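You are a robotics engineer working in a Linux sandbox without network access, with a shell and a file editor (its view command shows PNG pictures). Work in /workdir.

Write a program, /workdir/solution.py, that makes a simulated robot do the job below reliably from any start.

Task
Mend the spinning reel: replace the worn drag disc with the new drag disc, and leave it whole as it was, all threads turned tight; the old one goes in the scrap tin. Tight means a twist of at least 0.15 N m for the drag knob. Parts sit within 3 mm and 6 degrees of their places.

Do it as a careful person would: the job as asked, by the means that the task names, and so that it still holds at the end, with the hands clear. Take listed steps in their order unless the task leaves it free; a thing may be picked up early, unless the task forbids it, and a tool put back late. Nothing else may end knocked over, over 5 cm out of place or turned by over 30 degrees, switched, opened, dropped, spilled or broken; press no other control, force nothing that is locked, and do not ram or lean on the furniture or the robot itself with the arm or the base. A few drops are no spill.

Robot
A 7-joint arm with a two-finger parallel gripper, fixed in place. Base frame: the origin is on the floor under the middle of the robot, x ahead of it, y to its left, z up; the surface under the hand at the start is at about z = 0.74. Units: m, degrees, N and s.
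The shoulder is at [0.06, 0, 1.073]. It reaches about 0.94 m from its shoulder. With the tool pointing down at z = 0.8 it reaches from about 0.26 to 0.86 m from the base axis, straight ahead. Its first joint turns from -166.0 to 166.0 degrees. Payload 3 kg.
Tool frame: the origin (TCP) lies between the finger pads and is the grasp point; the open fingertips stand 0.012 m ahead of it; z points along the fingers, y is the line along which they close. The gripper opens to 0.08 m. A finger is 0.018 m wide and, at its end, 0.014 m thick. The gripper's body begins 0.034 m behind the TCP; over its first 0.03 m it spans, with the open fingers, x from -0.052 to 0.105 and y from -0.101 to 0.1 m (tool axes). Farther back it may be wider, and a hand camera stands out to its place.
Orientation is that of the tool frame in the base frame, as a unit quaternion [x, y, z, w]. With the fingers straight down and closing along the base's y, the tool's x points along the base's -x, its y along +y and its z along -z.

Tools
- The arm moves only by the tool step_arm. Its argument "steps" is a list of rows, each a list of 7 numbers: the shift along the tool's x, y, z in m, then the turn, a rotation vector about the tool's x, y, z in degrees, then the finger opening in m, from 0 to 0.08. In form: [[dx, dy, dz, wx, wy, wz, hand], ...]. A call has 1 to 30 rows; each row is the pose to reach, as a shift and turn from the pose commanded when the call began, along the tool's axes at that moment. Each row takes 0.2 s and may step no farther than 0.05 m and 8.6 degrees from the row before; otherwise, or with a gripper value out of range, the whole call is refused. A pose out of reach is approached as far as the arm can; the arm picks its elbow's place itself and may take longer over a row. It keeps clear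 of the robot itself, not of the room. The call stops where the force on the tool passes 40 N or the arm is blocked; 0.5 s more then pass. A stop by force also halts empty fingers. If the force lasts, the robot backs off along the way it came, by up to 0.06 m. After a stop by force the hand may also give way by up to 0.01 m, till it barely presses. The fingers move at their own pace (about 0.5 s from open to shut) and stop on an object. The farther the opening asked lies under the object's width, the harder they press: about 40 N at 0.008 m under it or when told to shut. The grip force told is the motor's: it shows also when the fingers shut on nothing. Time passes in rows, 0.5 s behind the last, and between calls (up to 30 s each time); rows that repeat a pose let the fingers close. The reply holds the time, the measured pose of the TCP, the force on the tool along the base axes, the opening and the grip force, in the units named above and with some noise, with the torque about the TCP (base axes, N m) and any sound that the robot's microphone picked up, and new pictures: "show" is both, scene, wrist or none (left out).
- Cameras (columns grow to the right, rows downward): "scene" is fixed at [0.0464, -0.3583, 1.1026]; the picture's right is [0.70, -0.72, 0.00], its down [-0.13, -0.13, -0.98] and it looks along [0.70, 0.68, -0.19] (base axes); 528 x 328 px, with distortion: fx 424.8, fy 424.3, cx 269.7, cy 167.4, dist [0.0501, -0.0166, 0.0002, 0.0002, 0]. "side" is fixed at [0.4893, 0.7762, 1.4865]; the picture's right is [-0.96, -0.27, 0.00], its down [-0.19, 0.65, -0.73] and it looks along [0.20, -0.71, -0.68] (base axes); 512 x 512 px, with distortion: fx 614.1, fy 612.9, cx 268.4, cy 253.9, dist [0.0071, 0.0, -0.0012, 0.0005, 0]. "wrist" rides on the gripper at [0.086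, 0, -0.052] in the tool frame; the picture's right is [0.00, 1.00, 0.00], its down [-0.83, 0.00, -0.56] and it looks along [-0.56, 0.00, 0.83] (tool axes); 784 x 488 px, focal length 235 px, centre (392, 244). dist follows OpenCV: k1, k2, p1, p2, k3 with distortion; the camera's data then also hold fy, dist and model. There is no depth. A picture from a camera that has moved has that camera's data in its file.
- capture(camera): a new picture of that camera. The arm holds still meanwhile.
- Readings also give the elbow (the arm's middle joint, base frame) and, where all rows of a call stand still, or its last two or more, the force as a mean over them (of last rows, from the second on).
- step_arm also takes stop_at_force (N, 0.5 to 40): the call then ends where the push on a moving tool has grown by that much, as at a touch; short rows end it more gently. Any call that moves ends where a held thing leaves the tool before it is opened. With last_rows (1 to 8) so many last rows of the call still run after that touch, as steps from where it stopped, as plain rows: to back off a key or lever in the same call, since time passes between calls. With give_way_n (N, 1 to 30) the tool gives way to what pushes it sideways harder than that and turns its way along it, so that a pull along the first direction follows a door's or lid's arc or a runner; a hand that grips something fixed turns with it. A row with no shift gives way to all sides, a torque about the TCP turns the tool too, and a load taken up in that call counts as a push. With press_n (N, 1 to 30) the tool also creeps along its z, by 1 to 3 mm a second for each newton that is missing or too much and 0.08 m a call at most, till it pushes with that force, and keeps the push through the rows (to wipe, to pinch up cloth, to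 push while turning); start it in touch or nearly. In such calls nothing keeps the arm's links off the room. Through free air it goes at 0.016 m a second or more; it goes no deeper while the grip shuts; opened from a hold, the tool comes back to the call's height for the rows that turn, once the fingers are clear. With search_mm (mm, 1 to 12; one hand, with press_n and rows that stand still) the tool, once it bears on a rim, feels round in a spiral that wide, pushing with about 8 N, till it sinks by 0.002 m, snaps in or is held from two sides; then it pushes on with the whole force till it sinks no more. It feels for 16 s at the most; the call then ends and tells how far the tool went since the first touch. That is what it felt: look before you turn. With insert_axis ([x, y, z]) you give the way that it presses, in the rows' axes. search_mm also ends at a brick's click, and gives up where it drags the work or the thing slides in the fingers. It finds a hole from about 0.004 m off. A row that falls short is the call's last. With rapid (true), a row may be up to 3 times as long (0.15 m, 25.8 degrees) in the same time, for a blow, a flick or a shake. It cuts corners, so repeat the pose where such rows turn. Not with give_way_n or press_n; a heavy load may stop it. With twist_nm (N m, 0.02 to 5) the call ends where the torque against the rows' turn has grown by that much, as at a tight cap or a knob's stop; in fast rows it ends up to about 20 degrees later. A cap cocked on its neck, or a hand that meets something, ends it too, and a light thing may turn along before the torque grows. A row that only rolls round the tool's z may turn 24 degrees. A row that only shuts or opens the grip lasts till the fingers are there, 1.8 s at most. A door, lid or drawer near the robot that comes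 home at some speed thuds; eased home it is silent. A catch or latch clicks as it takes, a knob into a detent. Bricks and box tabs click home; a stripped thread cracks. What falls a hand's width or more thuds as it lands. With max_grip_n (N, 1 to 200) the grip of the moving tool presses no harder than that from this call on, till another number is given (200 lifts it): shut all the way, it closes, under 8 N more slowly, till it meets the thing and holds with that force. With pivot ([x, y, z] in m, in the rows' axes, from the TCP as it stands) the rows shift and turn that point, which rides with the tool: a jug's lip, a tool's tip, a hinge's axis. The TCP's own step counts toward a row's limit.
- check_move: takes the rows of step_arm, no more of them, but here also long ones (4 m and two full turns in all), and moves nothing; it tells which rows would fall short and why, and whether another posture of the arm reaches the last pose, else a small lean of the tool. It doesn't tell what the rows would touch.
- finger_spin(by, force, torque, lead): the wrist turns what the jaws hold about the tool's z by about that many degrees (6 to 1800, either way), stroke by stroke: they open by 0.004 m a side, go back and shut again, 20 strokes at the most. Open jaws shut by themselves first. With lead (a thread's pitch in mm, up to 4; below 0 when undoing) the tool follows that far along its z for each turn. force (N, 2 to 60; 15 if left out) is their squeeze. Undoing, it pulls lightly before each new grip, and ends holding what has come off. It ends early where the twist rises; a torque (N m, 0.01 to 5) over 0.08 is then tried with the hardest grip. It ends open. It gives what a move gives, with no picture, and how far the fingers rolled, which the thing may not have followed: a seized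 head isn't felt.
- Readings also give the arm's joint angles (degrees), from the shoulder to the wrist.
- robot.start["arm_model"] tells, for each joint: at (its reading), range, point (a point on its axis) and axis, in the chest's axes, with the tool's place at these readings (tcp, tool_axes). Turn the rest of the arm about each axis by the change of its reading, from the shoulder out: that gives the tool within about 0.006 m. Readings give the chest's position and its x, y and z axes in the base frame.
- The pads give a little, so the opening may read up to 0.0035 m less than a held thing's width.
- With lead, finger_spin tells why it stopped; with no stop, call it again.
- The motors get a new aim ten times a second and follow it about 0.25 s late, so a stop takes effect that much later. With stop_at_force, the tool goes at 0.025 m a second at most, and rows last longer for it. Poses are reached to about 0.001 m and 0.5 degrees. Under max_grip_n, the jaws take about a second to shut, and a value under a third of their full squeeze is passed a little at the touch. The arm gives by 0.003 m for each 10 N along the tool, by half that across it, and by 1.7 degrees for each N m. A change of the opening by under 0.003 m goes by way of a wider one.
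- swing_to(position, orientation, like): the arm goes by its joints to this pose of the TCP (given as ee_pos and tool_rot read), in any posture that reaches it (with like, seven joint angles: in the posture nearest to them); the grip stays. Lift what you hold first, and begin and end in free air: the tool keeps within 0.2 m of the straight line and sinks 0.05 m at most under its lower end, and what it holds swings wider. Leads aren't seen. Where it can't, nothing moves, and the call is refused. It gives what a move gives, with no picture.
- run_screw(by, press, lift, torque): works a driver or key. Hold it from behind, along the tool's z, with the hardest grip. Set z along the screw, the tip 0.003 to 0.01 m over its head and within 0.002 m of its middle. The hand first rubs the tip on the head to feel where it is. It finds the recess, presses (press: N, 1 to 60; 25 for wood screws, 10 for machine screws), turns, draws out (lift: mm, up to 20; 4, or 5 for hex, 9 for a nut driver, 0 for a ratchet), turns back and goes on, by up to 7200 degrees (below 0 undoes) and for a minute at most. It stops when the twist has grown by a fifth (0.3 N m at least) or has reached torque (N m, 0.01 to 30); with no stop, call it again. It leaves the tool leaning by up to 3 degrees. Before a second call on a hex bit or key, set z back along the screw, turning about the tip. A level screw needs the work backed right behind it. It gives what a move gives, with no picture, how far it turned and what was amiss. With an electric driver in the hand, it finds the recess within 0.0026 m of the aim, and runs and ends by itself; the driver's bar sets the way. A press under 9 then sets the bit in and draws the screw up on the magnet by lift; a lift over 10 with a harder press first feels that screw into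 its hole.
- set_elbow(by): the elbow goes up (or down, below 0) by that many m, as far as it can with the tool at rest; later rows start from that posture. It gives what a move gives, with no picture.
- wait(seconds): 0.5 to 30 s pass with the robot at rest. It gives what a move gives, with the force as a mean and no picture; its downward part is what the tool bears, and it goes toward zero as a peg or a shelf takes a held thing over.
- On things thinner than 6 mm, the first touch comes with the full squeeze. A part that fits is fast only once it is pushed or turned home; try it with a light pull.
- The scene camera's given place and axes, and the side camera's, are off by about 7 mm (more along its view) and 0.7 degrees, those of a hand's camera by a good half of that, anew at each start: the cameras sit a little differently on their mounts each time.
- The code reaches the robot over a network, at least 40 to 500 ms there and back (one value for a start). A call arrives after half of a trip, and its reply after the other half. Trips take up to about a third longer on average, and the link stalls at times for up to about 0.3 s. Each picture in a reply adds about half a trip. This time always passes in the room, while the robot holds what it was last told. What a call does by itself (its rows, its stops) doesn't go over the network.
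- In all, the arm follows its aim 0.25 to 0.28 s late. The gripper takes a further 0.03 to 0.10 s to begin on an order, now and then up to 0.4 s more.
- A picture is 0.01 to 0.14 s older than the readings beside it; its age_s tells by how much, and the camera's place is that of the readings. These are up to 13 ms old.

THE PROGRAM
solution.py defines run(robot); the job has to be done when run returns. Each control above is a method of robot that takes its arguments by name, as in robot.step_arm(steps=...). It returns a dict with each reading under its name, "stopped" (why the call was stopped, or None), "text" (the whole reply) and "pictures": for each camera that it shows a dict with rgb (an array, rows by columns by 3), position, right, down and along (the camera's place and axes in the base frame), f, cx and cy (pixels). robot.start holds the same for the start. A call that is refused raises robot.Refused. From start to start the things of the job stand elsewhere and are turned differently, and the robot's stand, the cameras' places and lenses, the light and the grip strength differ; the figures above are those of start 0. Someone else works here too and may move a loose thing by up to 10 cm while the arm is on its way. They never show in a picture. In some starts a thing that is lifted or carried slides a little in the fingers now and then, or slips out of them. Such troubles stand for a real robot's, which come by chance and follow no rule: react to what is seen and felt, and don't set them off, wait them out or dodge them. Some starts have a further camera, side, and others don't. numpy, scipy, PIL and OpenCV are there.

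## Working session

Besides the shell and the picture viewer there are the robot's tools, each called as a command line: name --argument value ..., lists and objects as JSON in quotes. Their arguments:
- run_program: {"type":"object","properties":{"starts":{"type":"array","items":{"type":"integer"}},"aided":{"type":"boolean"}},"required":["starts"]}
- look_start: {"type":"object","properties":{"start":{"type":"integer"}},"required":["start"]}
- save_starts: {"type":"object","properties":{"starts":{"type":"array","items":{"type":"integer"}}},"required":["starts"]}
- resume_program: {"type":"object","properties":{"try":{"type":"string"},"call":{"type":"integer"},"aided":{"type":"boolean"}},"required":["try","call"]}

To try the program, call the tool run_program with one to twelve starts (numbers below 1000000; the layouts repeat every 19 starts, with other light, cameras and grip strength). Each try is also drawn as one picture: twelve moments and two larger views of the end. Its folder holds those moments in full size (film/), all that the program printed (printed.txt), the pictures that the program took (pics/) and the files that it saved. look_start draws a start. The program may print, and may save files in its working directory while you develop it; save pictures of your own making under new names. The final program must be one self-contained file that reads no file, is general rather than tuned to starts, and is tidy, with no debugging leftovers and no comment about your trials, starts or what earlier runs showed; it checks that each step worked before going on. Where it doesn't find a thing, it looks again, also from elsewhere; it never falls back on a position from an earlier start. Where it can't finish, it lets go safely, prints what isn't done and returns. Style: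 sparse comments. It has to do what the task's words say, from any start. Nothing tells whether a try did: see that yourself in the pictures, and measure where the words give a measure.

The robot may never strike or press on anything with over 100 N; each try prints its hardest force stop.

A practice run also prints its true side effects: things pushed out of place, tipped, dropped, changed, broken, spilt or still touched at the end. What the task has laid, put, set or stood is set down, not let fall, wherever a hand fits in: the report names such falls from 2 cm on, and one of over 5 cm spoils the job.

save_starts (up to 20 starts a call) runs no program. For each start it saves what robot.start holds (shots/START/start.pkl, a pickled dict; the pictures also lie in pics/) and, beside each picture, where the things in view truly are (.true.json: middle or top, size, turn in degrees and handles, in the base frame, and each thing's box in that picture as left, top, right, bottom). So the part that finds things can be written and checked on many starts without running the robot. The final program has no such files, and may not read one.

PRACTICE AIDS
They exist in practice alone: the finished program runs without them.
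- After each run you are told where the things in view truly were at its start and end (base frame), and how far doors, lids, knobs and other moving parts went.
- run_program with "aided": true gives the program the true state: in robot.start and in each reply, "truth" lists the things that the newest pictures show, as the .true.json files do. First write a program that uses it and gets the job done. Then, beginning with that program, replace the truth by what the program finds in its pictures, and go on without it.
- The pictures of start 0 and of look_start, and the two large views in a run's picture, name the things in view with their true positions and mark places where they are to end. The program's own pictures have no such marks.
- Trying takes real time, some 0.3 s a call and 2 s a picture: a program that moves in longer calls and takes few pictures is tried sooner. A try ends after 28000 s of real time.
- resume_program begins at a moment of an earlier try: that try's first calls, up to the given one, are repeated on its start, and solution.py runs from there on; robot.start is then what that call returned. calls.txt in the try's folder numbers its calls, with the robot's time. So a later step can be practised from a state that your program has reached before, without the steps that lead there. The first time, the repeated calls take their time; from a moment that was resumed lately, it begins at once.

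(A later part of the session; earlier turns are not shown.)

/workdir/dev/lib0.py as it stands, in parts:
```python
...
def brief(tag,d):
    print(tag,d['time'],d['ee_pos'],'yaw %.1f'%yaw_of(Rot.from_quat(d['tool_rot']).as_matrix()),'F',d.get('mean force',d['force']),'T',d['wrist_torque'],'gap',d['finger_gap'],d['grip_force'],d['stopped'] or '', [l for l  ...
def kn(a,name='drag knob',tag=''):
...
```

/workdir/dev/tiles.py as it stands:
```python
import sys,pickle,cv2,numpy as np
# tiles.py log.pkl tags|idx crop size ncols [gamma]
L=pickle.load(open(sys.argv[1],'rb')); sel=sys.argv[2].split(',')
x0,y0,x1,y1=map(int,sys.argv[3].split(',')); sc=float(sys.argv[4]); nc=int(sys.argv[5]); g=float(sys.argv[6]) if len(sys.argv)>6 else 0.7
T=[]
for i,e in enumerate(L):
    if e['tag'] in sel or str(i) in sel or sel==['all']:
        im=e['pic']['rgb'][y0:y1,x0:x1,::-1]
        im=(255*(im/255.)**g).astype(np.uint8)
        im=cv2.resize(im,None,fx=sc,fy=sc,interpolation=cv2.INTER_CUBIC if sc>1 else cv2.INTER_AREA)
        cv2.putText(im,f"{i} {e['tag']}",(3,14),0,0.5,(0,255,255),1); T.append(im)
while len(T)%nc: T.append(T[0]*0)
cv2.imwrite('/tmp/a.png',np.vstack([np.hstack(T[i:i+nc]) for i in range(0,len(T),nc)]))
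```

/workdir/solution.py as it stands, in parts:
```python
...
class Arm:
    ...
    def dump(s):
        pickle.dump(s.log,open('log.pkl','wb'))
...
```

```bash
cd /workdir; python3 - <<'EOF'
import pickle,numpy as np
np.set_printoptions(precision=4,suppress=True)
for s in (1,3,4):
    L=pickle.load(open(f'runs/014_start{s}/log.pkl','rb'))
    for i,e in enumerate(L):
        if e['tag'] in('newlow','newpre','knoblow','knobpre','on','knobon') and i>10:
            t={x['name']:x for x in e['truth']}.get('new drag disc' if 'new' in e['tag'] else 'drag knob')
            print(s,i,e['tag'],e['p'],t and (t['centre'],t['tilt']))
    print(len(L))
EOF
python3 dev/tiles.py runs/014_start4/log.pkl on,knobon,seated 192,120,592,420 1 4; tail -5 runs/014_start4/calls.txt
```

```text
1 27 newlow [0.6175 0.3141 0.8021] ([0.617, 0.314, 0.756], 0)
1 28 newpre [0.6159 0.3125 0.7644] ([0.617, 0.314, 0.756], 0)
1 39 knoblow [0.5309 0.1104 0.8032] ([0.534, 0.111, 0.751], 0)
1 40 knobpre [0.5376 0.111  0.7645] ([0.534, 0.111, 0.751], 0)
1 46 on [0.7044 0.2023 0.9314] ([0.705, 0.2, 0.918], 0)
1 47 knobon [0.7064 0.2002 0.9603] ([0.705, 0.2, 0.918], 0)
48
3 27 newlow [0.7248 0.3352 0.8037] ([0.723, 0.336, 0.756], 0)
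3 28 newpre [0.7212 0.3374 0.766 ] ([0.723, 0.336, 0.756], 0)
3 39 knoblow [0.5336 0.061  0.7986] ([0.534, 0.06, 0.751], 0)
3 40 knobpre [0.5343 0.0633 0.7652] ([0.534, 0.06, 0.751], 0)
3 46 on [0.7042 0.1501 0.9367] ([0.704, 0.15, 0.918], 0)
3 47 knobon [0.7048 0.15   0.9597] ([0.704, 0.15, 0.918], 0)
48
4 27 newlow [0.2991 0.5653 0.8023] ([0.309, 0.569, 0.756], 0)
4 28 newpre [0.3076 0.5675 0.7646] ([0.309, 0.569, 0.756], 0)
4 39 knoblow [0.3349 0.422  0.8031] ([0.336, 0.422, 0.751], 0)
4 40 knobpre [0.3373 0.4224 0.7626] ([0.336, 0.422, 0.751], 0)
4 46 on [0.3924 0.605  0.9318] ([0.394, 0.605, 0.92], 0)
4 47 knobon [0.3911 0.6049 0.961 ] ([0.637, 0.561, 0.751], 122)
48
145 203.8 s step_arm
146 203.8 s capture
147 205.3 s step_arm
148 206.2 s step_arm
149 206.3 s capture
```

View /tmp/a.png

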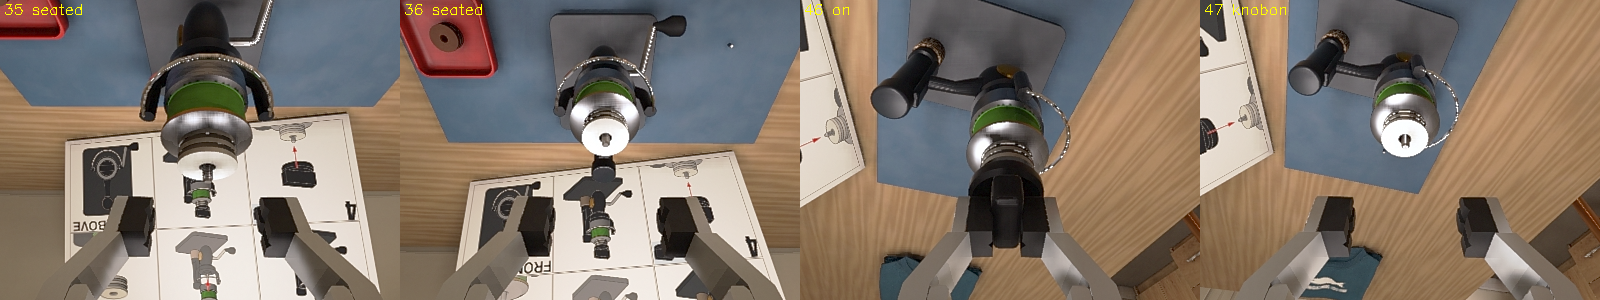

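```bash
cd /workdir; cat > /tmp/z.py <<'EOF'
import cv2,numpy as np,pickle
rows=[]
for s in (0,2):
    L=pickle.load(open(f'runs/014_start{s}/log.pkl','rb'))
    def c(i,x0,y0,w,g=0.7,S=390):
        im=L[i]['pic']['rgb'][y0:y0+w,x0:x0+w,::-1]
        return cv2.resize((255*(im/255.)**g).astype(np.uint8),(S,S),interpolation=cv2.INTER_CUBIC)
    rows.append(np.hstack([c(0,200,100,100),c(1,335,185,120),c(2,335,185,120),c(3,335,185,120)]))
cv2.imwrite('/tmp/a.png',np.vstack(rows))
EOF
python3 /tmp/z.py
```

```text
(no output)
```

View /tmp/a.png

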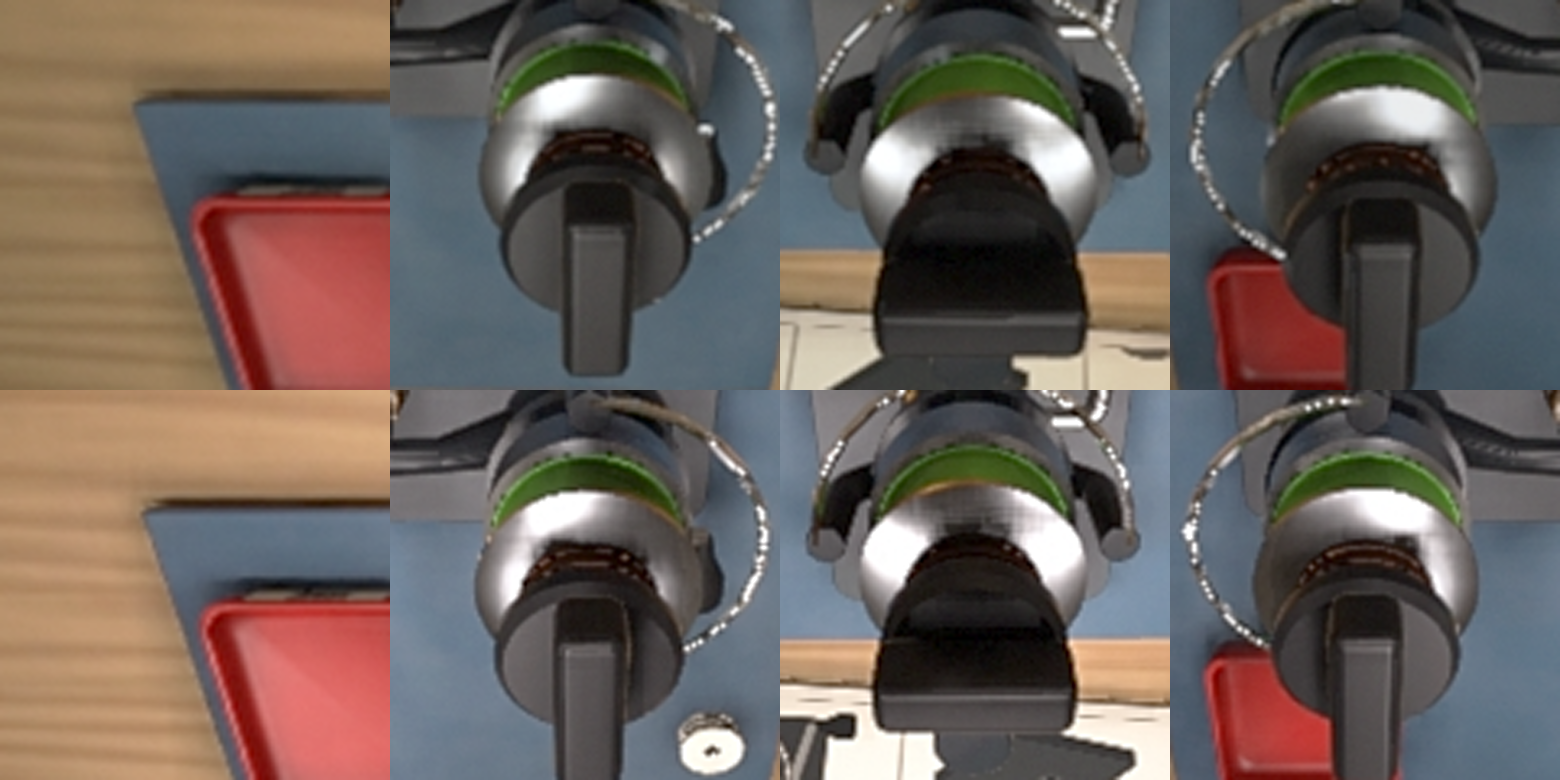

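```bash
cd /workdir/dev; cat > p1_base.py <<'EOF'
"""Replace the worn drag disc of a spinning reel."""
from dataclasses import dataclass

import cv2
import numpy as np
from scipy.ndimage import map_coordinates
from scipy.optimize import least_squares
from scipy.spatial import cKDTree
from scipy.spatial.transform import Rotation

UP = np.array([0.0, 0.0, 1.0])
FLAT = np.array([1.0, 1.0, 0.0])


class Failed(Exception):
    """A step could not be finished."""


class Slipped(Exception):
    """The held part left the fingers."""


def unit(v):
    return np.asarray(v, float) / max(np.linalg.norm(v), 1e-12)


def wrap(angle, period=360.0):
    return (angle + period / 2) % period - period / 2


def bearing(v):
    return float(np.degrees(np.arctan2(v[1], v[0])))


def turn(axis, degrees):
    return Rotation.from_rotvec(unit(axis) * np.radians(degrees)).as_matrix()


def tilt_of(v):
    return float(np.degrees(np.arccos(np.clip(v[2], -1, 1))))


def at_height(p, z):
    return np.array([p[0], p[1], z])


def apart(a, b):
    return float(np.hypot(a[0] - b[0], a[1] - b[1]))


def pointing_down(yaw, lean=0.0):
    """Tool axes with the camera looking along yaw; a positive lean lowers the camera."""
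    return turn(UP, yaw) @ turn([0, 1, 0], 180 - lean)


def yaw_of(R):
    return bearing(R[:, 1]) - 90


EOF
cat > p2_hand.py <<'EOF'
class Hand:
    """Moves the tool by absolute poses and keeps track of the pose last commanded."""

    def __init__(self, robot):
        self.robot = robot
        self.opening = 0.08
        self.holding = False
        self.read(robot.start)
        self.aim_p, self.aim_R = self.p, self.R

    def read(self, reply):
        self.reply = reply
        self.p = np.array(reply["ee_pos"], float)
        self.R = Rotation.from_quat(reply["tool_rot"]).as_matrix()
        self.gap = reply["finger_gap"]
        self.force = np.array(reply.get("mean force", reply["force"]), float)

    def send(self, poses, free=True, **options):
        """Runs one row per pose. Returns why the call stopped, or None."""
        rows = [[*(self.aim_R.T @ (p - self.aim_p)),
                 *Rotation.from_matrix(self.aim_R.T @ R).as_rotvec(degrees=True), self.opening] for p, R in poses]
        self.read(self.robot.step_arm(steps=np.round(rows, 6).tolist(), **options))
        stopped = self.reply["stopped"]
        p, R = poses[-1]
        if stopped or "press_n" in options or np.linalg.norm(self.p - p) > 0.006:
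            p, R = self.p, self.R
        elif free:
            slack = Rotation.from_matrix(R.T @ self.R).as_rotvec()
            p, R = p + 0.4 * (self.p - p), R @ Rotation.from_rotvec(0.4 * slack).as_matrix()
        self.aim_p, self.aim_R = p, R
        if self.holding and (self.gap < 0.004 or "left the tool" in (stopped or "")):
            self.holding = False
            raise Slipped
        return stopped

    def move(self, p, R=None, step=0.04, **options):
        """A straight move that eases in and out."""
        R = self.aim_R if R is None else R
        p0, R0 = self.aim_p, self.aim_R
        swing = self.swing(R0, R)
        n = int(np.ceil(max(np.linalg.norm(p - p0) / step, swing.span / 8.0, 1)))
        if n > 24:
            half = self.move((p0 + p) / 2, swing.at(0.5), step, **options)
            return half or self.move(p, R, step, **options)
        ease = np.hanning(6)[1:-1] if step > 0.003 else np.ones(1)
        shares = np.cumsum(np.convolve(np.ones(n), ease))
        poses = [(p0 + (p - p0) * s, swing.at(s)) for s in shares / shares[-1]]
        return self.send(poses + poses[-1:], **options)

    def swing(self, R0, R1):
        """The way from one orientation to another that keeps the last joint in its range."""
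        middle = bearing(self.aim_p) + 45
        spin = wrap(yaw_of(R1) - middle) - wrap(yaw_of(R0) - middle)
        rest = Rotation.from_matrix((turn(UP, spin) @ R0).T @ R1).as_rotvec()
        return Swing(R0, spin, rest)

    def jaws(self, opening):
        self.opening = opening
        if opening > 0:
            self.holding = False
        self.send([(self.aim_p, self.aim_R)] * (3 if opening > 0 else 4), free=False)


@dataclass
class Swing:
    start: np.ndarray
    spin: float
    rest: np.ndarray

    @property
    def span(self):
        return abs(self.spin) + np.degrees(np.linalg.norm(self.rest))

    def at(self, share):
        return turn(UP, self.spin * share) @ self.start @ Rotation.from_rotvec(self.rest * share).as_matrix()


EOF
cat > c1.py <<'EOF'
import pickle
def run(robot):
    a=Hand(robot); log=[]
    def snap(tag):
        d=robot.capture(camera='wrist'); log.append(dict(tag=tag,pic=d['pictures']['wrist'],p=a.p,R=a.R,gap=a.gap,truth=d.get('truth'),aim=a.aim_p)); return {x['name']:x for x in d['truth']}
    E=[]
    def go(p,R=None,**kw):
        s=a.move(p,R,**kw); E.append(np.linalg.norm(a.p-p)*1000)
        if s: print(s)
    try:
        T={x['name']:x for x in robot.start['truth']}
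        k=np.array(T['drag knob']['centre'])*FLAT; h=T['drag knob']['yaw']+90
        fw=turn(UP,h)[:,0]
        go(k-fw*0.06+UP*1.05,pointing_down(h)); T=snap('v0')
        go(k-fw*0.02+UP*0.95,pointing_down(h,25)); snap('v4')
        go(k+UP*0.96,pointing_down(h+80)); snap('v1')
        go(k+UP*0.96,pointing_down(h)); snap('v2')
        go(k+UP*0.96,pointing_down(h-80)); snap('v3')
        N='new drag disc'; n=np.array(T[N]['centre']); rel=n-k
        near=np.hypot(*rel[:2])<0.14
        yaw=bearing(-rel) if near else h
        if n[2]<0.75 and not near and abs(rel@fw)<0.11: yaw=h-90
        lean=18 if np.hypot(*rel[:2])<0.1 else 0
        R=pointing_down(yaw,lean); g=n+UP*0.0075; a.opening=0.05
        go(g-R[:,2]*0.2,R); T=snap('newhigh')
        go(g-R[:,2]*0.09,R); T=snap('newmid')
        if np.linalg.norm(T[N]['centre']-n)>0.002: print('moved at mid',T[N]); return
        go(g-R[:,2]*0.035,R); T=snap('newlow')
        if np.linalg.norm(T[N]['centre']-n)>0.002: print('moved at low',T[N]); return
        go(g,R,step=0.003,stop_at_force=5); T=snap('newpre')
        if np.linalg.norm(T[N]['centre']-n)>0.002: print('moved at pre',T[N]); return
        a.jaws(0); a.holding=True; snap('held')
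        for p in (g-R[:,2]*0.03,g-R[:,2]*0.2,k+UP*0.96,g-R[:,2]*0.2,g-R[:,2]*0.02):
            go(p,step=0.03); T=snap('held')
            print(np.round(a.R.T@(np.array(T[N]['centre'])-a.p)*1000),end=' ')
    except Slipped:
        robot.wait(seconds=2); print('SLIPPED',a.p,snap('lost').get(N))
    finally:
        print('err',np.round(E,1)); pickle.dump(log,open('log.pkl','wb'))
EOF
cat p1_base.py p2_hand.py c1.py > ../solution.py
```

```text
(no output)
```

run_program --starts '[0,1,2,5,7,8,9,10,11,13,16,17]' --aided true

```text
start 0: the program ran to its end; ended at 28 s after 16 calls; force stops 0; side effects: none; picture: runs/015_start0/film.png
truly, at the start (base frame, m): reel spool middle [0.705, 0.15, 0.869], turned -90.0 degrees; new drag disc middle [0.655, 0.391, 0.746], turned -12.0 degrees; drag knob middle [0.705, 0.15, 0.913], turned -90.0 degrees; worn drag disc middle [0.705, 0.15, 0.896], turned -90.0 degrees; scrap tin top [0.68, -0.01, 0.754], turned -90.0 degrees
truly, at the end (base frame, m): reel spool middle [0.705, 0.15, 0.869], turned -90.0 degrees; new drag disc middle [0.728, 0.426, 0.746], turned -16.0 degrees; drag knob middle [0.705, 0.15, 0.913], turned -90.0 degrees; worn drag disc middle [0.705, 0.15, 0.896], turned -90.0 degrees; scrap tin top [0.68, -0.01, 0.754], turned -90.0 degrees; spinning reel middle [0.728, 0.159, 0.83], turned -90.0 degrees; reel board middle [0.72, 0.15, 0.748], turned -90.0 degrees; spinning reel leaflet middle [0.97, 0.13, 0.873], turned -95.0 degrees; scrap tin middle [0.68, -0.01, 0.759], turned -90.0 degrees
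moved at low {'name': 'new drag disc', 'centre': [0.728, 0.426, 0.746], 'size': [0.028, 0.027, 0.012], 'yaw': -16.0, 'tilt': 0, 'foot_top_z': [0.74, 0.752]}
err [2.1 1.1 1.2 1.2 0.7 1.3 0.7 1.4]

start 1: the program ran to its end; ended at 44 s after 30 calls; force stops 0; side effects: drag disc is still touched; picture: runs/015_start1/film.png
truly, at the start (base frame, m): reel spool middle [0.705, 0.2, 0.869], turned -90.0 degrees; new drag disc middle [0.617, 0.314, 0.756], turned 70.0 degrees; drag knob middle [0.705, 0.2, 0.913], turned -90.0 degrees; worn drag disc middle [0.705, 0.2, 0.896], turned -90.0 degrees; scrap tin top [0.785, 0.354, 0.754], turned -47.0 degrees
truly, at the end (base frame, m): reel spool middle [0.705, 0.2, 0.869], turned -90.0 degrees; new drag disc middle [0.617, 0.314, 0.776], turned 70.0 degrees; drag knob middle [0.705, 0.2, 0.913], turned -90.0 degrees; worn drag disc middle [0.705, 0.2, 0.896], turned -90.0 degrees; scrap tin top [0.785, 0.354, 0.754], turned -47.0 degrees; reel board middle [0.72, 0.2, 0.748], turned -90.0 degrees; spinning reel middle [0.728, 0.209, 0.83], turned -90.0 degrees; scrap tin middle [0.785, 0.354, 0.759], turned -47.0 degrees; spinning reel leaflet middle [0.988, 0.183, 0.873], turned -84.0 degrees
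[-0.  0.  7.] [-0.  0.  8.] [0. 0. 7.] [-0.  0.  7.] [-0.  0.  7.] err [1.5 1.1 0.8 1.1 0.2 1.  0.6 0.4 0.4 0.7 0.6 1.4 1.1 1.1]

start 2: the program ran to its end; ended at 41 s after 25 calls; force stops 0; side effects: none; picture: runs/015_start2/film.png
truly, at the start (base frame, m): reel spool middle [0.605, 0.463, 0.869], turned -45.0 degrees; new drag disc middle [0.438, 0.545, 0.756], turned 15.0 degrees; drag knob middle [0.605, 0.463, 0.913], turned -45.0 degrees; worn drag disc middle [0.605, 0.463, 0.896], turned -45.0 degrees; scrap tin top [0.7, 0.332, 0.754], turned -45.0 degrees
truly, at the end (base frame, m): reel spool middle [0.605, 0.463, 0.869], turned -45.0 degrees; new drag disc middle [0.437, 0.543, 0.756], turned 9.0 degrees; drag knob middle [0.605, 0.463, 0.913], turned -45.0 degrees; worn drag disc middle [0.605, 0.463, 0.896], turned -45.0 degrees; scrap tin top [0.7, 0.332, 0.754], turned -45.0 degrees; spinning reel middle [0.615, 0.485, 0.83], turned -45.0 degrees; reel board middle [0.615, 0.474, 0.748], turned -45.0 degrees; spinning reel leaflet middle [0.769, 0.668, 0.873], turned -50.0 degrees; scrap tin middle [0.7, 0.332, 0.759], turned -45.0 degrees
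[1. 1. 6.] SLIPPED [0.438  0.5452 0.9629] {'name': 'new drag disc', 'centre': [0.437, 0.543, 0.756], 'size': [0.028, 0.027, 0.012], 'yaw': 9.0, 'tilt': 0, 'foot_top_z': [0.75, 0.762]}
err [0.6 0.7 0.7 0.4 0.2 1.1 2.5 0.7 1.9 1.1]

start 5: the program ran to its end; ended at 42 s after 30 calls; force stops 0; side effects: drag disc is still touched; picture: runs/015_start5/film.png
truly, at the start (base frame, m): reel spool middle [0.705, 0.1, 0.869], turned -90.0 degrees; new drag disc middle [0.651, 0.259, 0.756], turned -80.0 degrees; drag knob middle [0.705, 0.1, 0.913], turned -90.0 degrees; worn drag disc middle [0.705, 0.1, 0.896], turned -90.0 degrees; scrap tin top [0.68, -0.06, 0.754], turned -90.0 degrees; spinning reel middle [0.728, 0.109, 0.83], turned -90.0 degrees; scrap tin middle [0.68, -0.06, 0.759], turned -90.0 degrees; reel board middle [0.72, 0.1, 0.748], turned -90.0 degrees
truly, at the end (base frame, m): reel spool middle [0.705, 0.1, 0.869], turned -90.0 degrees; new drag disc middle [0.65, 0.258, 0.775], turned -80.0 degrees; drag knob middle [0.705, 0.1, 0.913], turned -90.0 degrees; worn drag disc middle [0.705, 0.1, 0.896], turned -90.0 degrees; scrap tin top [0.68, -0.06, 0.754], turned -90.0 degrees; spinning reel middle [0.728, 0.109, 0.83], turned -90.0 degrees; reel board middle [0.72, 0.1, 0.748], turned -90.0 degrees; scrap tin middle [0.68, -0.06, 0.759], turned -90.0 degrees; spinning reel leaflet middle [0.997, 0.091, 0.873], turned -95.0 degrees
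[ 1. -0.  8.] [1. 0. 8.] [1. 0. 8.] [1. 0. 8.] [ 1. -0.  8.] err [1.2 1.  0.2 0.5 0.6 1.  1.7 1.2 0.7 0.8 1.3 1.5 0.9 1.1]

start 7: the program ran to its end; ended at 46 s after 30 calls; force stops 0; side effects: drag disc is still touched; picture: runs/015_start7/film.png
truly, at the start (base frame, m): reel spool middle [0.675, 0.322, 0.869], turned -45.0 degrees; new drag disc middle [0.519, 0.331, 0.752], turned 8.0 degrees; drag knob middle [0.675, 0.322, 0.913], turned -45.0 degrees; worn drag disc middle [0.675, 0.322, 0.896], turned -45.0 degrees; scrap tin top [0.771, 0.191, 0.754], turned -45.0 degrees
truly, at the end (base frame, m): reel spool middle [0.675, 0.322, 0.869], turned -45.0 degrees; new drag disc middle [0.519, 0.331, 0.773], turned 8.0 degrees; drag knob middle [0.675, 0.322, 0.913], turned -45.0 degrees; worn drag disc middle [0.675, 0.322, 0.896], turned -45.0 degrees; scrap tin top [0.771, 0.191, 0.754], turned -45.0 degrees; reel board middle [0.686, 0.332, 0.748], turned -45.0 degrees; spinning reel middle [0.686, 0.344, 0.83], turned -45.0 degrees; scrap tin middle [0.771, 0.191, 0.759], turned -45.0 degrees; spinning reel leaflet middle [0.9, 0.514, 0.873], turned -47.0 degrees
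[-0. -0.  8.] [-1.  0.  8.] [-1.  0.  7.] [-1.  0.  7.] [-1.  0.  8.] err [1.3 1.4 0.6 0.8 1.1 0.7 1.7 0.7 0.4 0.9 0.7 1.4 1.5 1.2]

start 8: the program ran to its end; ended at 54 s after 30 calls; force stops 0; side effects: drag disc is still touched; picture: runs/015_start8/film.png
truly, at the start (base frame, m): reel spool middle [0.534, 0.534, 0.869], turned -45.0 degrees; new drag disc middle [0.368, 0.606, 0.756], turned 140.0 degrees; drag knob middle [0.534, 0.534, 0.913], turned -45.0 degrees; worn drag disc middle [0.534, 0.534, 0.896], turned -45.0 degrees; scrap tin top [0.629, 0.403, 0.754], turned -45.0 degrees; scrap tin middle [0.629, 0.403, 0.759], turned -45.0 degrees
truly, at the end (base frame, m): reel spool middle [0.534, 0.534, 0.869], turned -45.0 degrees; new drag disc middle [0.368, 0.607, 0.776], turned 140.0 degrees; drag knob middle [0.534, 0.534, 0.913], turned -45.0 degrees; worn drag disc middle [0.534, 0.534, 0.896], turned -45.0 degrees; scrap tin top [0.629, 0.403, 0.754], turned -45.0 degrees; spinning reel middle [0.544, 0.556, 0.83], turned -45.0 degrees; reel board middle [0.544, 0.544, 0.748], turned -45.0 degrees; scrap tin middle [0.629, 0.403, 0.759], turned -45.0 degrees; spinning reel leaflet middle [0.761, 0.724, 0.873], turned -43.0 degrees
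[-1.  0.  8.] [-1.  0.  8.] [-0.  0.  8.] [-1.  0.  8.] [-0. -0.  8.] err [0.8 1.7 1.5 0.9 0.9 1.3 1.5 0.6 0.8 1.5 1.5 1.2 1.  0.6]

start 9: the program ran to its end; ended at 44 s after 27 calls; force stops 0; side effects: none; picture: runs/015_start9/film.png
truly, at the start (base frame, m): reel spool middle [0.755, 0.15, 0.869], turned -90.0 degrees; new drag disc middle [0.785, 0.288, 0.756], turned 99.0 degrees; drag knob middle [0.755, 0.15, 0.913], turned -90.0 degrees; worn drag disc middle [0.755, 0.15, 0.896], turned -90.0 degrees; scrap tin top [0.73, -0.01, 0.754], turned -90.0 degrees; scrap tin middle [0.73, -0.01, 0.759], turned -90.0 degrees; spinning reel middle [0.778, 0.159, 0.83], turned -90.0 degrees; reel board middle [0.77, 0.15, 0.748], turned -90.0 degrees
truly, at the end (base frame, m): reel spool middle [0.755, 0.15, 0.869], turned -90.0 degrees; new drag disc middle [0.773, 0.231, 0.756], turned 119.0 degrees; drag knob middle [0.755, 0.15, 0.913], turned -90.0 degrees; worn drag disc middle [0.755, 0.15, 0.896], turned -90.0 degrees; scrap tin top [0.73, -0.01, 0.754], turned -90.0 degrees; spinning reel middle [0.778, 0.159, 0.83], turned -90.0 degrees; reel board middle [0.77, 0.15, 0.748], turned -90.0 degrees; scrap tin middle [0.73, -0.01, 0.759], turned -90.0 degrees; spinning reel leaflet middle [1.015, 0.145, 0.873], turned -90.0 degrees
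[-0. -1.  7.] [0. 0. 7.] SLIPPED [0.7539 0.1526 0.9615] {'name': 'new drag disc', 'centre': [0.773, 0.231, 0.756], 'size': [0.028, 0.027, 0.012], 'yaw': 119.0, 'tilt': 0, 'foot_top_z': [0.75, 0.762]}
err [1.3 0.4 1.1 0.9 1.  0.9 1.  1.4 0.4 0.5 1.3]

start 10: the program ran to its end; ended at 55 s after 31 calls; force stops 0; side effects: none; picture: runs/015_start10/film.png
truly, at the start (base frame, m): reel spool middle [0.534, 0.463, 0.869], turned -45.0 degrees; new drag disc middle [0.481, 0.618, 0.756], turned 127.0 degrees; drag knob middle [0.534, 0.463, 0.913], turned -45.0 degrees; worn drag disc middle [0.534, 0.463, 0.896], turned -45.0 degrees; scrap tin top [0.629, 0.332, 0.754], turned -45.0 degrees
truly, at the end (base frame, m): reel spool middle [0.534, 0.463, 0.869], turned -45.0 degrees; new drag disc middle [0.479, 0.616, 0.756], turned 112.0 degrees; drag knob middle [0.534, 0.463, 0.913], turned -45.0 degrees; worn drag disc middle [0.534, 0.463, 0.896], turned -45.0 degrees; scrap tin top [0.629, 0.332, 0.754], turned -45.0 degrees; spinning reel middle [0.544, 0.485, 0.83], turned -45.0 degrees; reel board middle [0.544, 0.474, 0.748], turned -45.0 degrees; spinning reel leaflet middle [0.723, 0.669, 0.873], turned -45.0 degrees; scrap tin middle [0.629, 0.332, 0.759], turned -45.0 degrees
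[ 1. -0.  7.] [ 1. -1.  7.] [ 2. -0.  8.] [ 1. -0.  7.] SLIPPED [0.4797 0.6169 0.7922] {'name': 'new drag disc', 'centre': [0.479, 0.616, 0.756], 'size': [0.028, 0.027, 0.012], 'yaw': 112.0, 'tilt': 0, 'foot_top_z': [0.75, 0.762]}
err [1.5 1.7 1.2 0.6 0.4 1.3 2.  0.7 1.4 0.6 1.8 0.7 1.3]

start 11: the program ran to its end; ended at 46 s after 30 calls; force stops 0; side effects: drag disc is still touched; picture: runs/015_start11/film.png
truly, at the start (base frame, m): reel spool middle [0.805, 0.05, 0.869], turned -90.0 degrees; new drag disc middle [0.719, 0.048, 0.756], turned 27.0 degrees; drag knob middle [0.805, 0.05, 0.913], turned -90.0 degrees; worn drag disc middle [0.805, 0.05, 0.896], turned -90.0 degrees; scrap tin top [0.78, -0.11, 0.754], turned -90.0 degrees
truly, at the end (base frame, m): reel spool middle [0.805, 0.05, 0.869], turned -90.0 degrees; new drag disc middle [0.712, 0.048, 0.775], turned 28.0 degrees; drag knob middle [0.805, 0.05, 0.913], turned -90.0 degrees; worn drag disc middle [0.805, 0.05, 0.896], turned -90.0 degrees; scrap tin top [0.78, -0.11, 0.754], turned -90.0 degrees; reel board middle [0.82, 0.05, 0.748], turned -90.0 degrees; spinning reel middle [0.828, 0.058, 0.83], turned -90.0 degrees; scrap tin middle [0.78, -0.11, 0.759], turned -90.0 degrees; spinning reel leaflet middle [1.075, 0.023, 0.873], turned -85.0 degrees
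[3. 0. 8.] [4. 0. 8.] [4. 0. 8.] [ 4. -0.  7.] [3. 0. 8.] err [1.  1.5 0.7 0.7 1.  0.8 0.8 1.8 1.3 1.  1.3 0.7 0.7 1.1]

start 13: the program ran to its end; ended at 52 s after 30 calls; force stops 0; side effects: drag disc is still touched; picture: runs/015_start13/film.png
truly, at the start (base frame, m): reel spool middle [0.755, 0.05, 0.869], turned -90.0 degrees; new drag disc middle [0.594, 0.056, 0.746], turned -66.0 degrees; drag knob middle [0.755, 0.05, 0.913], turned -90.0 degrees; worn drag disc middle [0.755, 0.05, 0.896], turned -90.0 degrees; scrap tin top [0.73, -0.11, 0.754], turned -90.0 degrees
truly, at the end (base frame, m): reel spool middle [0.755, 0.05, 0.869], turned -90.0 degrees; new drag disc middle [0.594, 0.055, 0.765], turned -66.0 degrees; drag knob middle [0.755, 0.05, 0.913], turned -90.0 degrees; worn drag disc middle [0.755, 0.05, 0.896], turned -90.0 degrees; scrap tin top [0.73, -0.11, 0.754], turned -90.0 degrees; reel board middle [0.77, 0.05, 0.748], turned -90.0 degrees; spinning reel middle [0.778, 0.059, 0.83], turned -90.0 degrees; scrap tin middle [0.73, -0.11, 0.759], turned -90.0 degrees; spinning reel leaflet middle [1.042, 0.031, 0.873], turned -90.0 degrees
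[-0. -1.  7.] [-1.  0.  7.] [-1. -0.  8.] [-1. -0.  8.] [-1.  0.  7.] err [0.8 1.  0.4 0.5 0.3 0.7 0.9 0.6 1.5 1.2 1.4 1.  1.4 1.7]

start 16: the program ran to its end; ended at 54 s after 30 calls; force stops 0; side effects: drag disc is still touched; picture: runs/015_start16/film.png
truly, at the start (base frame, m): reel spool middle [0.755, 0.2, 0.869], turned -90.0 degrees; new drag disc middle [0.678, 0.178, 0.756], turned -90.0 degrees; drag knob middle [0.755, 0.2, 0.913], turned -90.0 degrees; worn drag disc middle [0.755, 0.2, 0.896], turned -90.0 degrees; scrap tin top [0.73, 0.04, 0.754], turned -90.0 degrees
truly, at the end (base frame, m): reel spool middle [0.755, 0.2, 0.869], turned -90.0 degrees; new drag disc middle [0.674, 0.177, 0.774], turned -91.0 degrees; drag knob middle [0.755, 0.2, 0.913], turned -90.0 degrees; worn drag disc middle [0.755, 0.2, 0.896], turned -90.0 degrees; scrap tin top [0.73, 0.04, 0.754], turned -90.0 degrees; reel board middle [0.77, 0.2, 0.748], turned -90.0 degrees; spinning reel middle [0.778, 0.209, 0.83], turned -90.0 degrees; scrap tin middle [0.73, 0.04, 0.759], turned -90.0 degrees; spinning reel leaflet middle [1.025, 0.171, 0.873], turned -100.0 degrees
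[1. 0. 8.] [2. 0. 8.] [ 2. -0.  8.] [ 2. -0.  8.] [2. 0. 8.] err [0.7 0.9 0.8 0.5 0.7 1.  1.7 0.8 1.3 0.8 1.4 1.6 0.4 1. ]

start 17: the program ran to its end; ended at 46 s after 30 calls; force stops 0; side effects: drag disc is still touched; picture: runs/015_start17/film.png
truly, at the start (base frame, m): reel spool middle [0.755, 0.05, 0.869], turned -90.0 degrees; new drag disc middle [0.673, 0.133, 0.756], turned 120.0 degrees; drag knob middle [0.755, 0.05, 0.913], turned -90.0 degrees; worn drag disc middle [0.755, 0.05, 0.896], turned -90.0 degrees; scrap tin top [0.73, -0.11, 0.754], turned -90.0 degrees
truly, at the end (base frame, m): reel spool middle [0.755, 0.05, 0.869], turned -90.0 degrees; new drag disc middle [0.673, 0.134, 0.775], turned 120.0 degrees; drag knob middle [0.755, 0.05, 0.913], turned -90.0 degrees; worn drag disc middle [0.755, 0.05, 0.896], turned -90.0 degrees; scrap tin top [0.73, -0.11, 0.754], turned -90.0 degrees; spinning reel middle [0.778, 0.059, 0.83], turned -90.0 degrees; reel board middle [0.77, 0.05, 0.748], turned -90.0 degrees; scrap tin middle [0.73, -0.11, 0.759], turned -90.0 degrees; spinning reel leaflet middle [1.047, 0.03, 0.873], turned -91.0 degrees
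[ 0. -0.  8.] [-0. -0.  7.] [ 1. -1.  8.] [ 1. -0.  8.] [ 0. -0.  8.] err [2.5 1.8 0.9 1.  0.7 0.9 0.9 1.  1.1 1.1 1.  1.2 1.2 1.2]
```

```bash
cd /workdir/dev; cat > p3_vision.py <<'EOF'
TABLE_Z = 0.74
MAT_Z = 0.75
MAT_HALF = np.array([0.11, 0.22])


@dataclass
class Pose:
    p: np.ndarray
    R: np.ndarray

    def __call__(self, points):
        return points @ self.R.T + self.p

    def local(self, points):
        return (points - self.p) @ self.R

    def nudged(self, d, frame):
        return Pose(self.p + frame @ d[:3], Rotation.from_rotvec(frame @ d[3:6]).as_matrix() @ self.R)


def ring(radius, z, n=48):
    a = np.linspace(0, 2 * np.pi, n, endpoint=False)
    return np.c_[radius * np.cos(a), radius * np.sin(a), np.full(n, z)]


def drum(radius, z0, z1):
    return np.vstack([ring(radius, z0), ring(radius, z1)])


def box(x, y, z):
    return np.array([[a, b, c] for a in x for b in y for c in z], float)


class View:
    """A picture with its camera; mount is the correction of the camera's given pose."""

    def __init__(self, picture, mount=None, tool=None, gap=0.0):
        self.rgb = np.asarray(picture["rgb"], np.float32)
        self.given = Pose(np.array(picture["position"], float),
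                          np.array([picture[k] for k in ("right", "down", "along")], float).T)
        self.focal = np.array([picture["f"], picture.get("fy", picture["f"])])
        self.middle = np.array([picture["cx"], picture["cy"]]) - 0.5
        self.radial = picture.get("dist", [0, 0])[:2]
        self.size = np.array(self.rgb.shape[1::-1])
        self.mount = np.zeros(6) if mount is None else mount
        self.tool, self.gap = tool, gap
        self.cache = {}

    @property
    def camera(self):
        return self.given.nudged(self.mount, self.given.R)

    def project(self, points):
        q = self.camera.local(points)
        xy = q[..., :2] / np.maximum(q[..., 2:], 1e-3)
        r2 = np.minimum((xy ** 2).sum(-1, keepdims=True), 1.0)
        return xy * (1 + self.radial[0] * r2 + self.radial[1] * r2 ** 2) * self.focal + self.middle

    def on_plane(self, uv, z):
        camera = self.camera
        xy = (np.atleast_2d(uv) - self.middle) / self.focal
        rays = np.c_[xy, np.ones(len(xy))] @ camera.R.T
        return camera.p + rays * ((z - camera.p[2]) / np.minimum(rays[:, 2:], -1e-3))

    def inside(self, uv, margin=3):
        return ((uv >= margin) & (uv < self.size - 1 - margin)).all(-1)

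    def channel(self, name):
        if name not in self.cache:
            r, g, b = np.moveaxis(self.rgb, 2, 0)
            self.cache[name] = {"blue": lambda: (b - r)[..., None],
                                "green": lambda: (g - (r + b) / 2)[..., None],
                                "colour": lambda: np.sqrt(self.rgb + 4) * 10}[name]()
        return self.cache[name]

    def fingers(self):
        """Picture outlines of the gripper."""
        if self.tool is None:
            return []
        solids = [box([-0.03, 0.03], [-0.1, 0.1], [-0.04, -0.033])]
        for side in (-1, 1):
            y = side * (self.gap / 2 + np.array([0, 0.015, 0.008, 0.028]))
            solids.append(box([-0.0095, 0.0095], y[:2], [-0.009, 0.0125]))
            solids.append(np.vstack([box([-0.0095, 0.0095], y[:2], [-0.005]), box([-0.012, 0.012], y[2:], [-0.034])]))
        return [hull(self.project(self.tool(s)))[1] for s in solids]


def hull(uv):
    order = cv2.convexHull(uv.astype(np.float32), returnPoints=False)[:, 0]
    return order, uv[order]


def outward(polygon):
    sides = np.roll(polygon, -1, 0) - polygon
    lengths = np.maximum(np.linalg.norm(sides, axis=1), 1e-9)
    return np.c_[sides[:, 1], -sides[:, 0]] / lengths[:, None], lengths


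def beyond(uv, polygon):
    """How far pixels lie outside a convex polygon."""
    normals, _ = outward(polygon)
    return (uv @ normals.T - (polygon * normals).sum(1)).max(1)


@dataclass
class Edges:
    """Points on a thing's edges, their picture normals and the sign of the outward change (0: any)."""
    points: np.ndarray
    normals: np.ndarray
    signs: np.ndarray

    def only(self, keep):
        return Edges(self.points[keep], self.normals[keep], self.signs[keep])

    @staticmethod
    def join(parts):
        return Edges(*(np.concatenate([getattr(e, k) for e in parts]) for k in ("points", "normals", "signs")))


def rim(view, pose, solid, sign, spacing=1.5):
    """The outline of a convex solid, and its polygon in the picture."""
    order, polygon = hull(view.project(pose(solid)))
    normals, lengths = outward(polygon)
    ends = np.r_[0, np.cumsum(lengths)]
    along = np.linspace(0, ends[-1], int(np.clip(ends[-1] / spacing, 8, 600)), endpoint=False)
    side = np.searchsorted(ends, along, side="right") - 1
    share = ((along - ends[side]) / lengths[side])[:, None]
    points = solid[order[side]] * (1 - share) + solid[np.roll(order, -1)[side]] * share
    return Edges(points, normals[side], np.full(len(side), float(sign))), polygon


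def clear_of(view, pose, edges, polygons, margin):
    uv = view.project(pose(edges.points))
    keep = view.inside(uv)
    for polygon in polygons:
        keep &= beyond(uv, polygon) > margin
    return edges.only(keep)


def seek(view, channel, uv, edges, reach):
    """The subpixel offset and strength of the best edge along each normal."""
    steps = np.arange(-reach - 1.5, reach + 1.51, 0.5)
    at = uv[:, None] + steps[None, :, None] * edges.normals[:, None]
    image = view.channel(channel)
    profile = np.stack([map_coordinates(image[..., c], [at[..., 1], at[..., 0]], order=1, mode="nearest")
                        for c in range(image.shape[2])], -1)
    slope = (profile[:, 4:] + profile[:, 3:-1] - profile[:, 1:-3] - profile[:, :-4]) / 3
    signs = edges.signs[:, None]
    strength = np.where(signs == 0, np.sqrt((slope ** 2).mean(-1)), signs * slope.mean(-1))
    steps = steps[2:-2]
    left, mid, right = strength[:, :-2], strength[:, 1:-1], strength[:, 2:]
    peaks = np.where((mid >= left) & (mid >= right), np.maximum(mid, 0), 0)
    best = (np.sqrt(peaks) * np.exp(-0.5 * (steps[1:-1] / reach) ** 2)).argmax(1)
    rows = np.arange(len(uv))
    a, b, c = left[rows, best], mid[rows, best], right[rows, best]
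    shift = np.clip(0.5 * (c - a) / np.maximum(2 * b - a - c, 1e-6), -0.5, 0.5)
    return steps[1:-1][best] + 0.5 * shift, peaks[rows, best]


def align(cues, place, sigma, reaches):
    """Finds the changes that lay model edges on the pictures' edges.

    cues are (view, model) pairs, place(d) gives each cue's pose, sigma says how large each change may be.
    Returns the changes and the share of each cue's edges that was found.
    """
    x = np.zeros(len(sigma))
    shares = [0.0] * len(cues)
    for reach in reaches:
        marks = []
        for i, ((view, model), pose) in enumerate(zip(cues, place(x * sigma))):
            edges = model.edges(view, pose)
            uv = view.project(pose(edges.points))
            offset, strength = seek(view, model.channel, uv, edges, reach)
            weight = np.clip((strength - 1.5) / 6, 0, 1)
            marks.append((edges, uv + offset[:, None] * edges.normals, weight))
            shares[i] = float((weight * (np.abs(offset) < 1)).sum() / max(len(offset), 20))
        scale = max(0.4, reach / 4)

        def misfit(x):
            out = [x]
            for (view, _), pose, (edges, found, weight) in zip(cues, place(x * sigma), marks):
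                e = ((view.project(pose(edges.points)) - found) * edges.normals).sum(1) / scale
                out.append(0.6 * weight * np.sign(e) * np.sqrt(np.log1p(e ** 2)))
            return np.concatenate(out)

        x = least_squares(misfit, x, diff_step=None, method="lm", max_nfev=8 * (len(x) + 1)).x
    return x * sigma, shares


class Mat:
    """Origin: the middle of its top; x across it, away from the robot."""
    channel = "blue"
    top = box([-MAT_HALF[0], MAT_HALF[0]], [-MAT_HALF[1], MAT_HALF[1]], [0])

    def edges(self, view, pose):
        edges, _ = rim(view, pose, self.top, -1, spacing=4)
        outer = np.abs(edges.points[:, :2]) > MAT_HALF - 1e-6
        eye = pose.local(view.camera.p)[:2]
        flank_seen = (outer & (eye * np.sign(edges.points[:, :2]) > MAT_HALF)).any(1)
        return clear_of(view, pose, edges.only(~flank_seen), view.fingers(), 8)


class Spool:
    """The green line wound on it. Origin: the middle of the spool's top."""
    channel = "green"
    lip = drum(0.0225, -0.0025, 0)
    line = drum(0.0205, -0.021, -0.002)

    def edges(self, view, pose):
        lip, lip_polygon = rim(view, pose, self.lip, 1)
        line, line_polygon = rim(view, pose, self.line, -1)
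        lip = lip.only(beyond(view.project(pose(lip.points)), line_polygon) < -2)
        both = Edges.join([lip, clear_of(view, pose, line, [lip_polygon], 2)])
        return clear_of(view, pose, both, view.fingers(), 3)


MAT, SPOOL = Mat(), Spool()
SPOOL_TOP = 0.89


def calibrate(views, mat, spool):
    """Fits the hand camera's mount, the mat and the spool to views from several sides."""
    mount = views[0].mount
    first = mount.copy()

    def place(d):
        mount[:] = first + d[:6]
        return [mat.nudged(np.r_[d[6:9], 0, 0, d[9]], np.eye(3)),
                spool.nudged(np.r_[d[10:12], d[8], 0, 0, 0], np.eye(3))] * len(views)

    sigma = np.r_[[0.004] * 3, [0.008] * 3, 0.01, 0.01, 0.0005, 0.03, 0.01, 0.01]
    d, shares = align([(v, m) for v in views for m in (MAT, SPOOL)], place, sigma, (12, 8, 5, 3, 2, 2))
    return *place(d)[:2], min(np.mean(shares[0::2]), np.mean(shares[1::2]))


EOF
cat > off.py <<'EOF'
import pickle,glob,sys,time
import numpy as np, cv2
import os
for f in ('p1_base.py','p2_hand.py','p3_vision.py','p4_find.py'):
    if os.path.exists('/workdir/dev/'+f): exec(open('/workdir/dev/'+f).read())
np.set_printoptions(precision=2,suppress=True,linewidth=200)
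def load(d):
    L=pickle.load(open(f'/workdir/runs/{d}/log.pkl','rb')); mount=np.zeros(6)
    for e in L:
        e['v']=View(e['pic'],mount,Pose(e['p'],e['R']),e['gap']); e['T']={x['name']:x for x in e['truth'] or []}
    return L,mount
def true_reel(L):
    t=L[0]['T']['reel spool']; h=t['yaw']+90; Rz=turn(UP,h)
    q=Rz.T@np.array(t['centre']); q[0]=round((q[0]-0.005)/0.05)*0.05+0.005; q[1]=round(q[1]/0.05)*0.05; q[2]=0.89
    return Pose(Rz@q,Rz)
def overlay(view,items,crop=None,sc=4,g=0.7):
    im=(255*(view.rgb[...,::-1]/255)**g).astype(np.uint8)
    x0,y0,w,h=crop or (0,0,*view.size)
    im=cv2.copyMakeBorder(im,400,400,400,400,cv2.BORDER_CONSTANT)[y0+400:y0+h+400,x0+400:x0+w+400]
    im=cv2.resize(im,None,fx=sc,fy=sc,interpolation=cv2.INTER_CUBIC)
    for model,pose in items:
        e=model.edges(view,pose)
        for u in view.project(pose(e.points)): cv2.circle(im,tuple(np.round(((u-[x0,y0]+.5)*sc-.5)*16).astype(int)),12,(255,0,255),-1,cv2.LINE_AA,4)
    for poly in view.fingers(): cv2.polylines(im,[np.round((poly-[x0,y0]+.5)*sc-.5).astype(np.int32)],True,(0,255,255),1)
    return im
def sheet(T,nc,fn='/tmp/a.png'):
    while len(T)%nc: T.append(T[0]*0)
    cv2.imwrite(fn,np.vstack([np.hstack(T[i:i+nc]) for i in range(0,len(T),nc)]))
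RUNS=sorted([os.path.basename(d) for d in glob.glob('/workdir/runs/015_*')],key=lambda s:int(s.split('start')[1]))
EOF
cat > t1.py <<'EOF'
exec(open('off.py').read())
T=[]
for d in RUNS:
    L,mount=load(d); k=true_reel(L); mat=Pose(k(np.array([0.015,0,-0.14])),k.R)
    t=time.time()
    m,s,sh=calibrate([e['v'] for e in L[:5]],mat,k)
    print(d,'mount',mount[:3]*1000,np.degrees(mount[3:]),'mat',mat.local(m.p)*1000,'spool',k.local(s.p)*1000,'%.2f %.1fs'%(sh,time.time()-t))
    if len(T)<8:
        for i in (1,3): T.append(overlay(L[i]['v'],[(MAT,m),(SPOOL,s)],(330,140 if i==1 else 170,125,125),3))
        e=[e for e in L if e['tag']=='held']
        if e: T.append(overlay(e[0]['v'],[],(300,280,187,187),2)[:,:]); T[-1]=cv2.resize(T[-1],(375,375))
sheet(T[:8],4)
EOF
python3 t1.py
```

```text
015_start0 mount [-3.44  1.13  3.62] [-0.02 -0.07 -0.4 ] mat [ 0.65 -0.2  -1.08] spool [-0.22 -0.28 -1.08] 0.76 1.1s
015_start1 mount [-1.84  5.43  5.17] [-0.26 -0.14  0.37] mat [ 1.64 -0.47 -0.78] spool [ 0.9  -0.23 -0.78] 0.84 1.1s
015_start2 mount [-0.59  1.32 -2.01] [ 0.17 -0.34 -0.29] mat [ 1.19  0.68 -0.61] spool [ 0.26  0.01 -0.61] 0.84 0.9s
015_start5 mount [-0.21  1.38 -0.66] [-0.11 -0.08 -0.35] mat [ 1.04  0.29 -1.28] spool [ 0.52  0.56 -1.28] 0.90 0.7s
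015_start7 mount [-2.03  3.46  0.27] [ 0.34  0.32 -0.38] mat [ 0.38  1.01 -1.28] spool [-0.55  0.83 -1.28] 0.86 1.0s
015_start8 mount [1.33 2.75 2.05] [ 0.15  0.38 -0.23] mat [ 0.89  0.19 -1.38] spool [ 0.15 -0.15 -1.38] 0.93 0.8s
015_start9 mount [-0.73  3.19 -6.49] [ 0.13  0.39 -0.29] mat [-0.43  0.57 -0.93] spool [-1.17  0.75 -0.93] 0.90 0.8s
015_start10 mount [ 0.59  0.78 -0.73] [0.25 0.38 0.  ] mat [ 1.1   0.45 -0.76] spool [-0.01  0.2  -0.76] 0.81 1.1s
015_start11 mount [ 2.55 -0.24 10.04] [-0.16  0.2   0.15] mat [-0.16 -0.68 -1.29] spool [-0.87 -0.96 -1.29] 0.89 0.9s
015_start13 mount [ 1.16  1.08 -3.51] [-0.47 -0.09  0.12] mat [-0.9  -1.03 -1.03] spool [-1.51 -1.07 -1.03] 0.78 1.0s
015_start16 mount [ 2.38 -3.68 -0.1 ] [ 0.24 -0.02 -0.02] mat [ 0.41 -0.63 -1.24] spool [-0.49 -0.75 -1.24] 0.83 0.9s
015_start17 mount [ 1.1   1.08 -4.49] [-0.13 -0.    0.34] mat [ 0.44  0.07 -0.8 ] spool [-0.35 -0.17 -0.8 ] 0.84 0.9s
```

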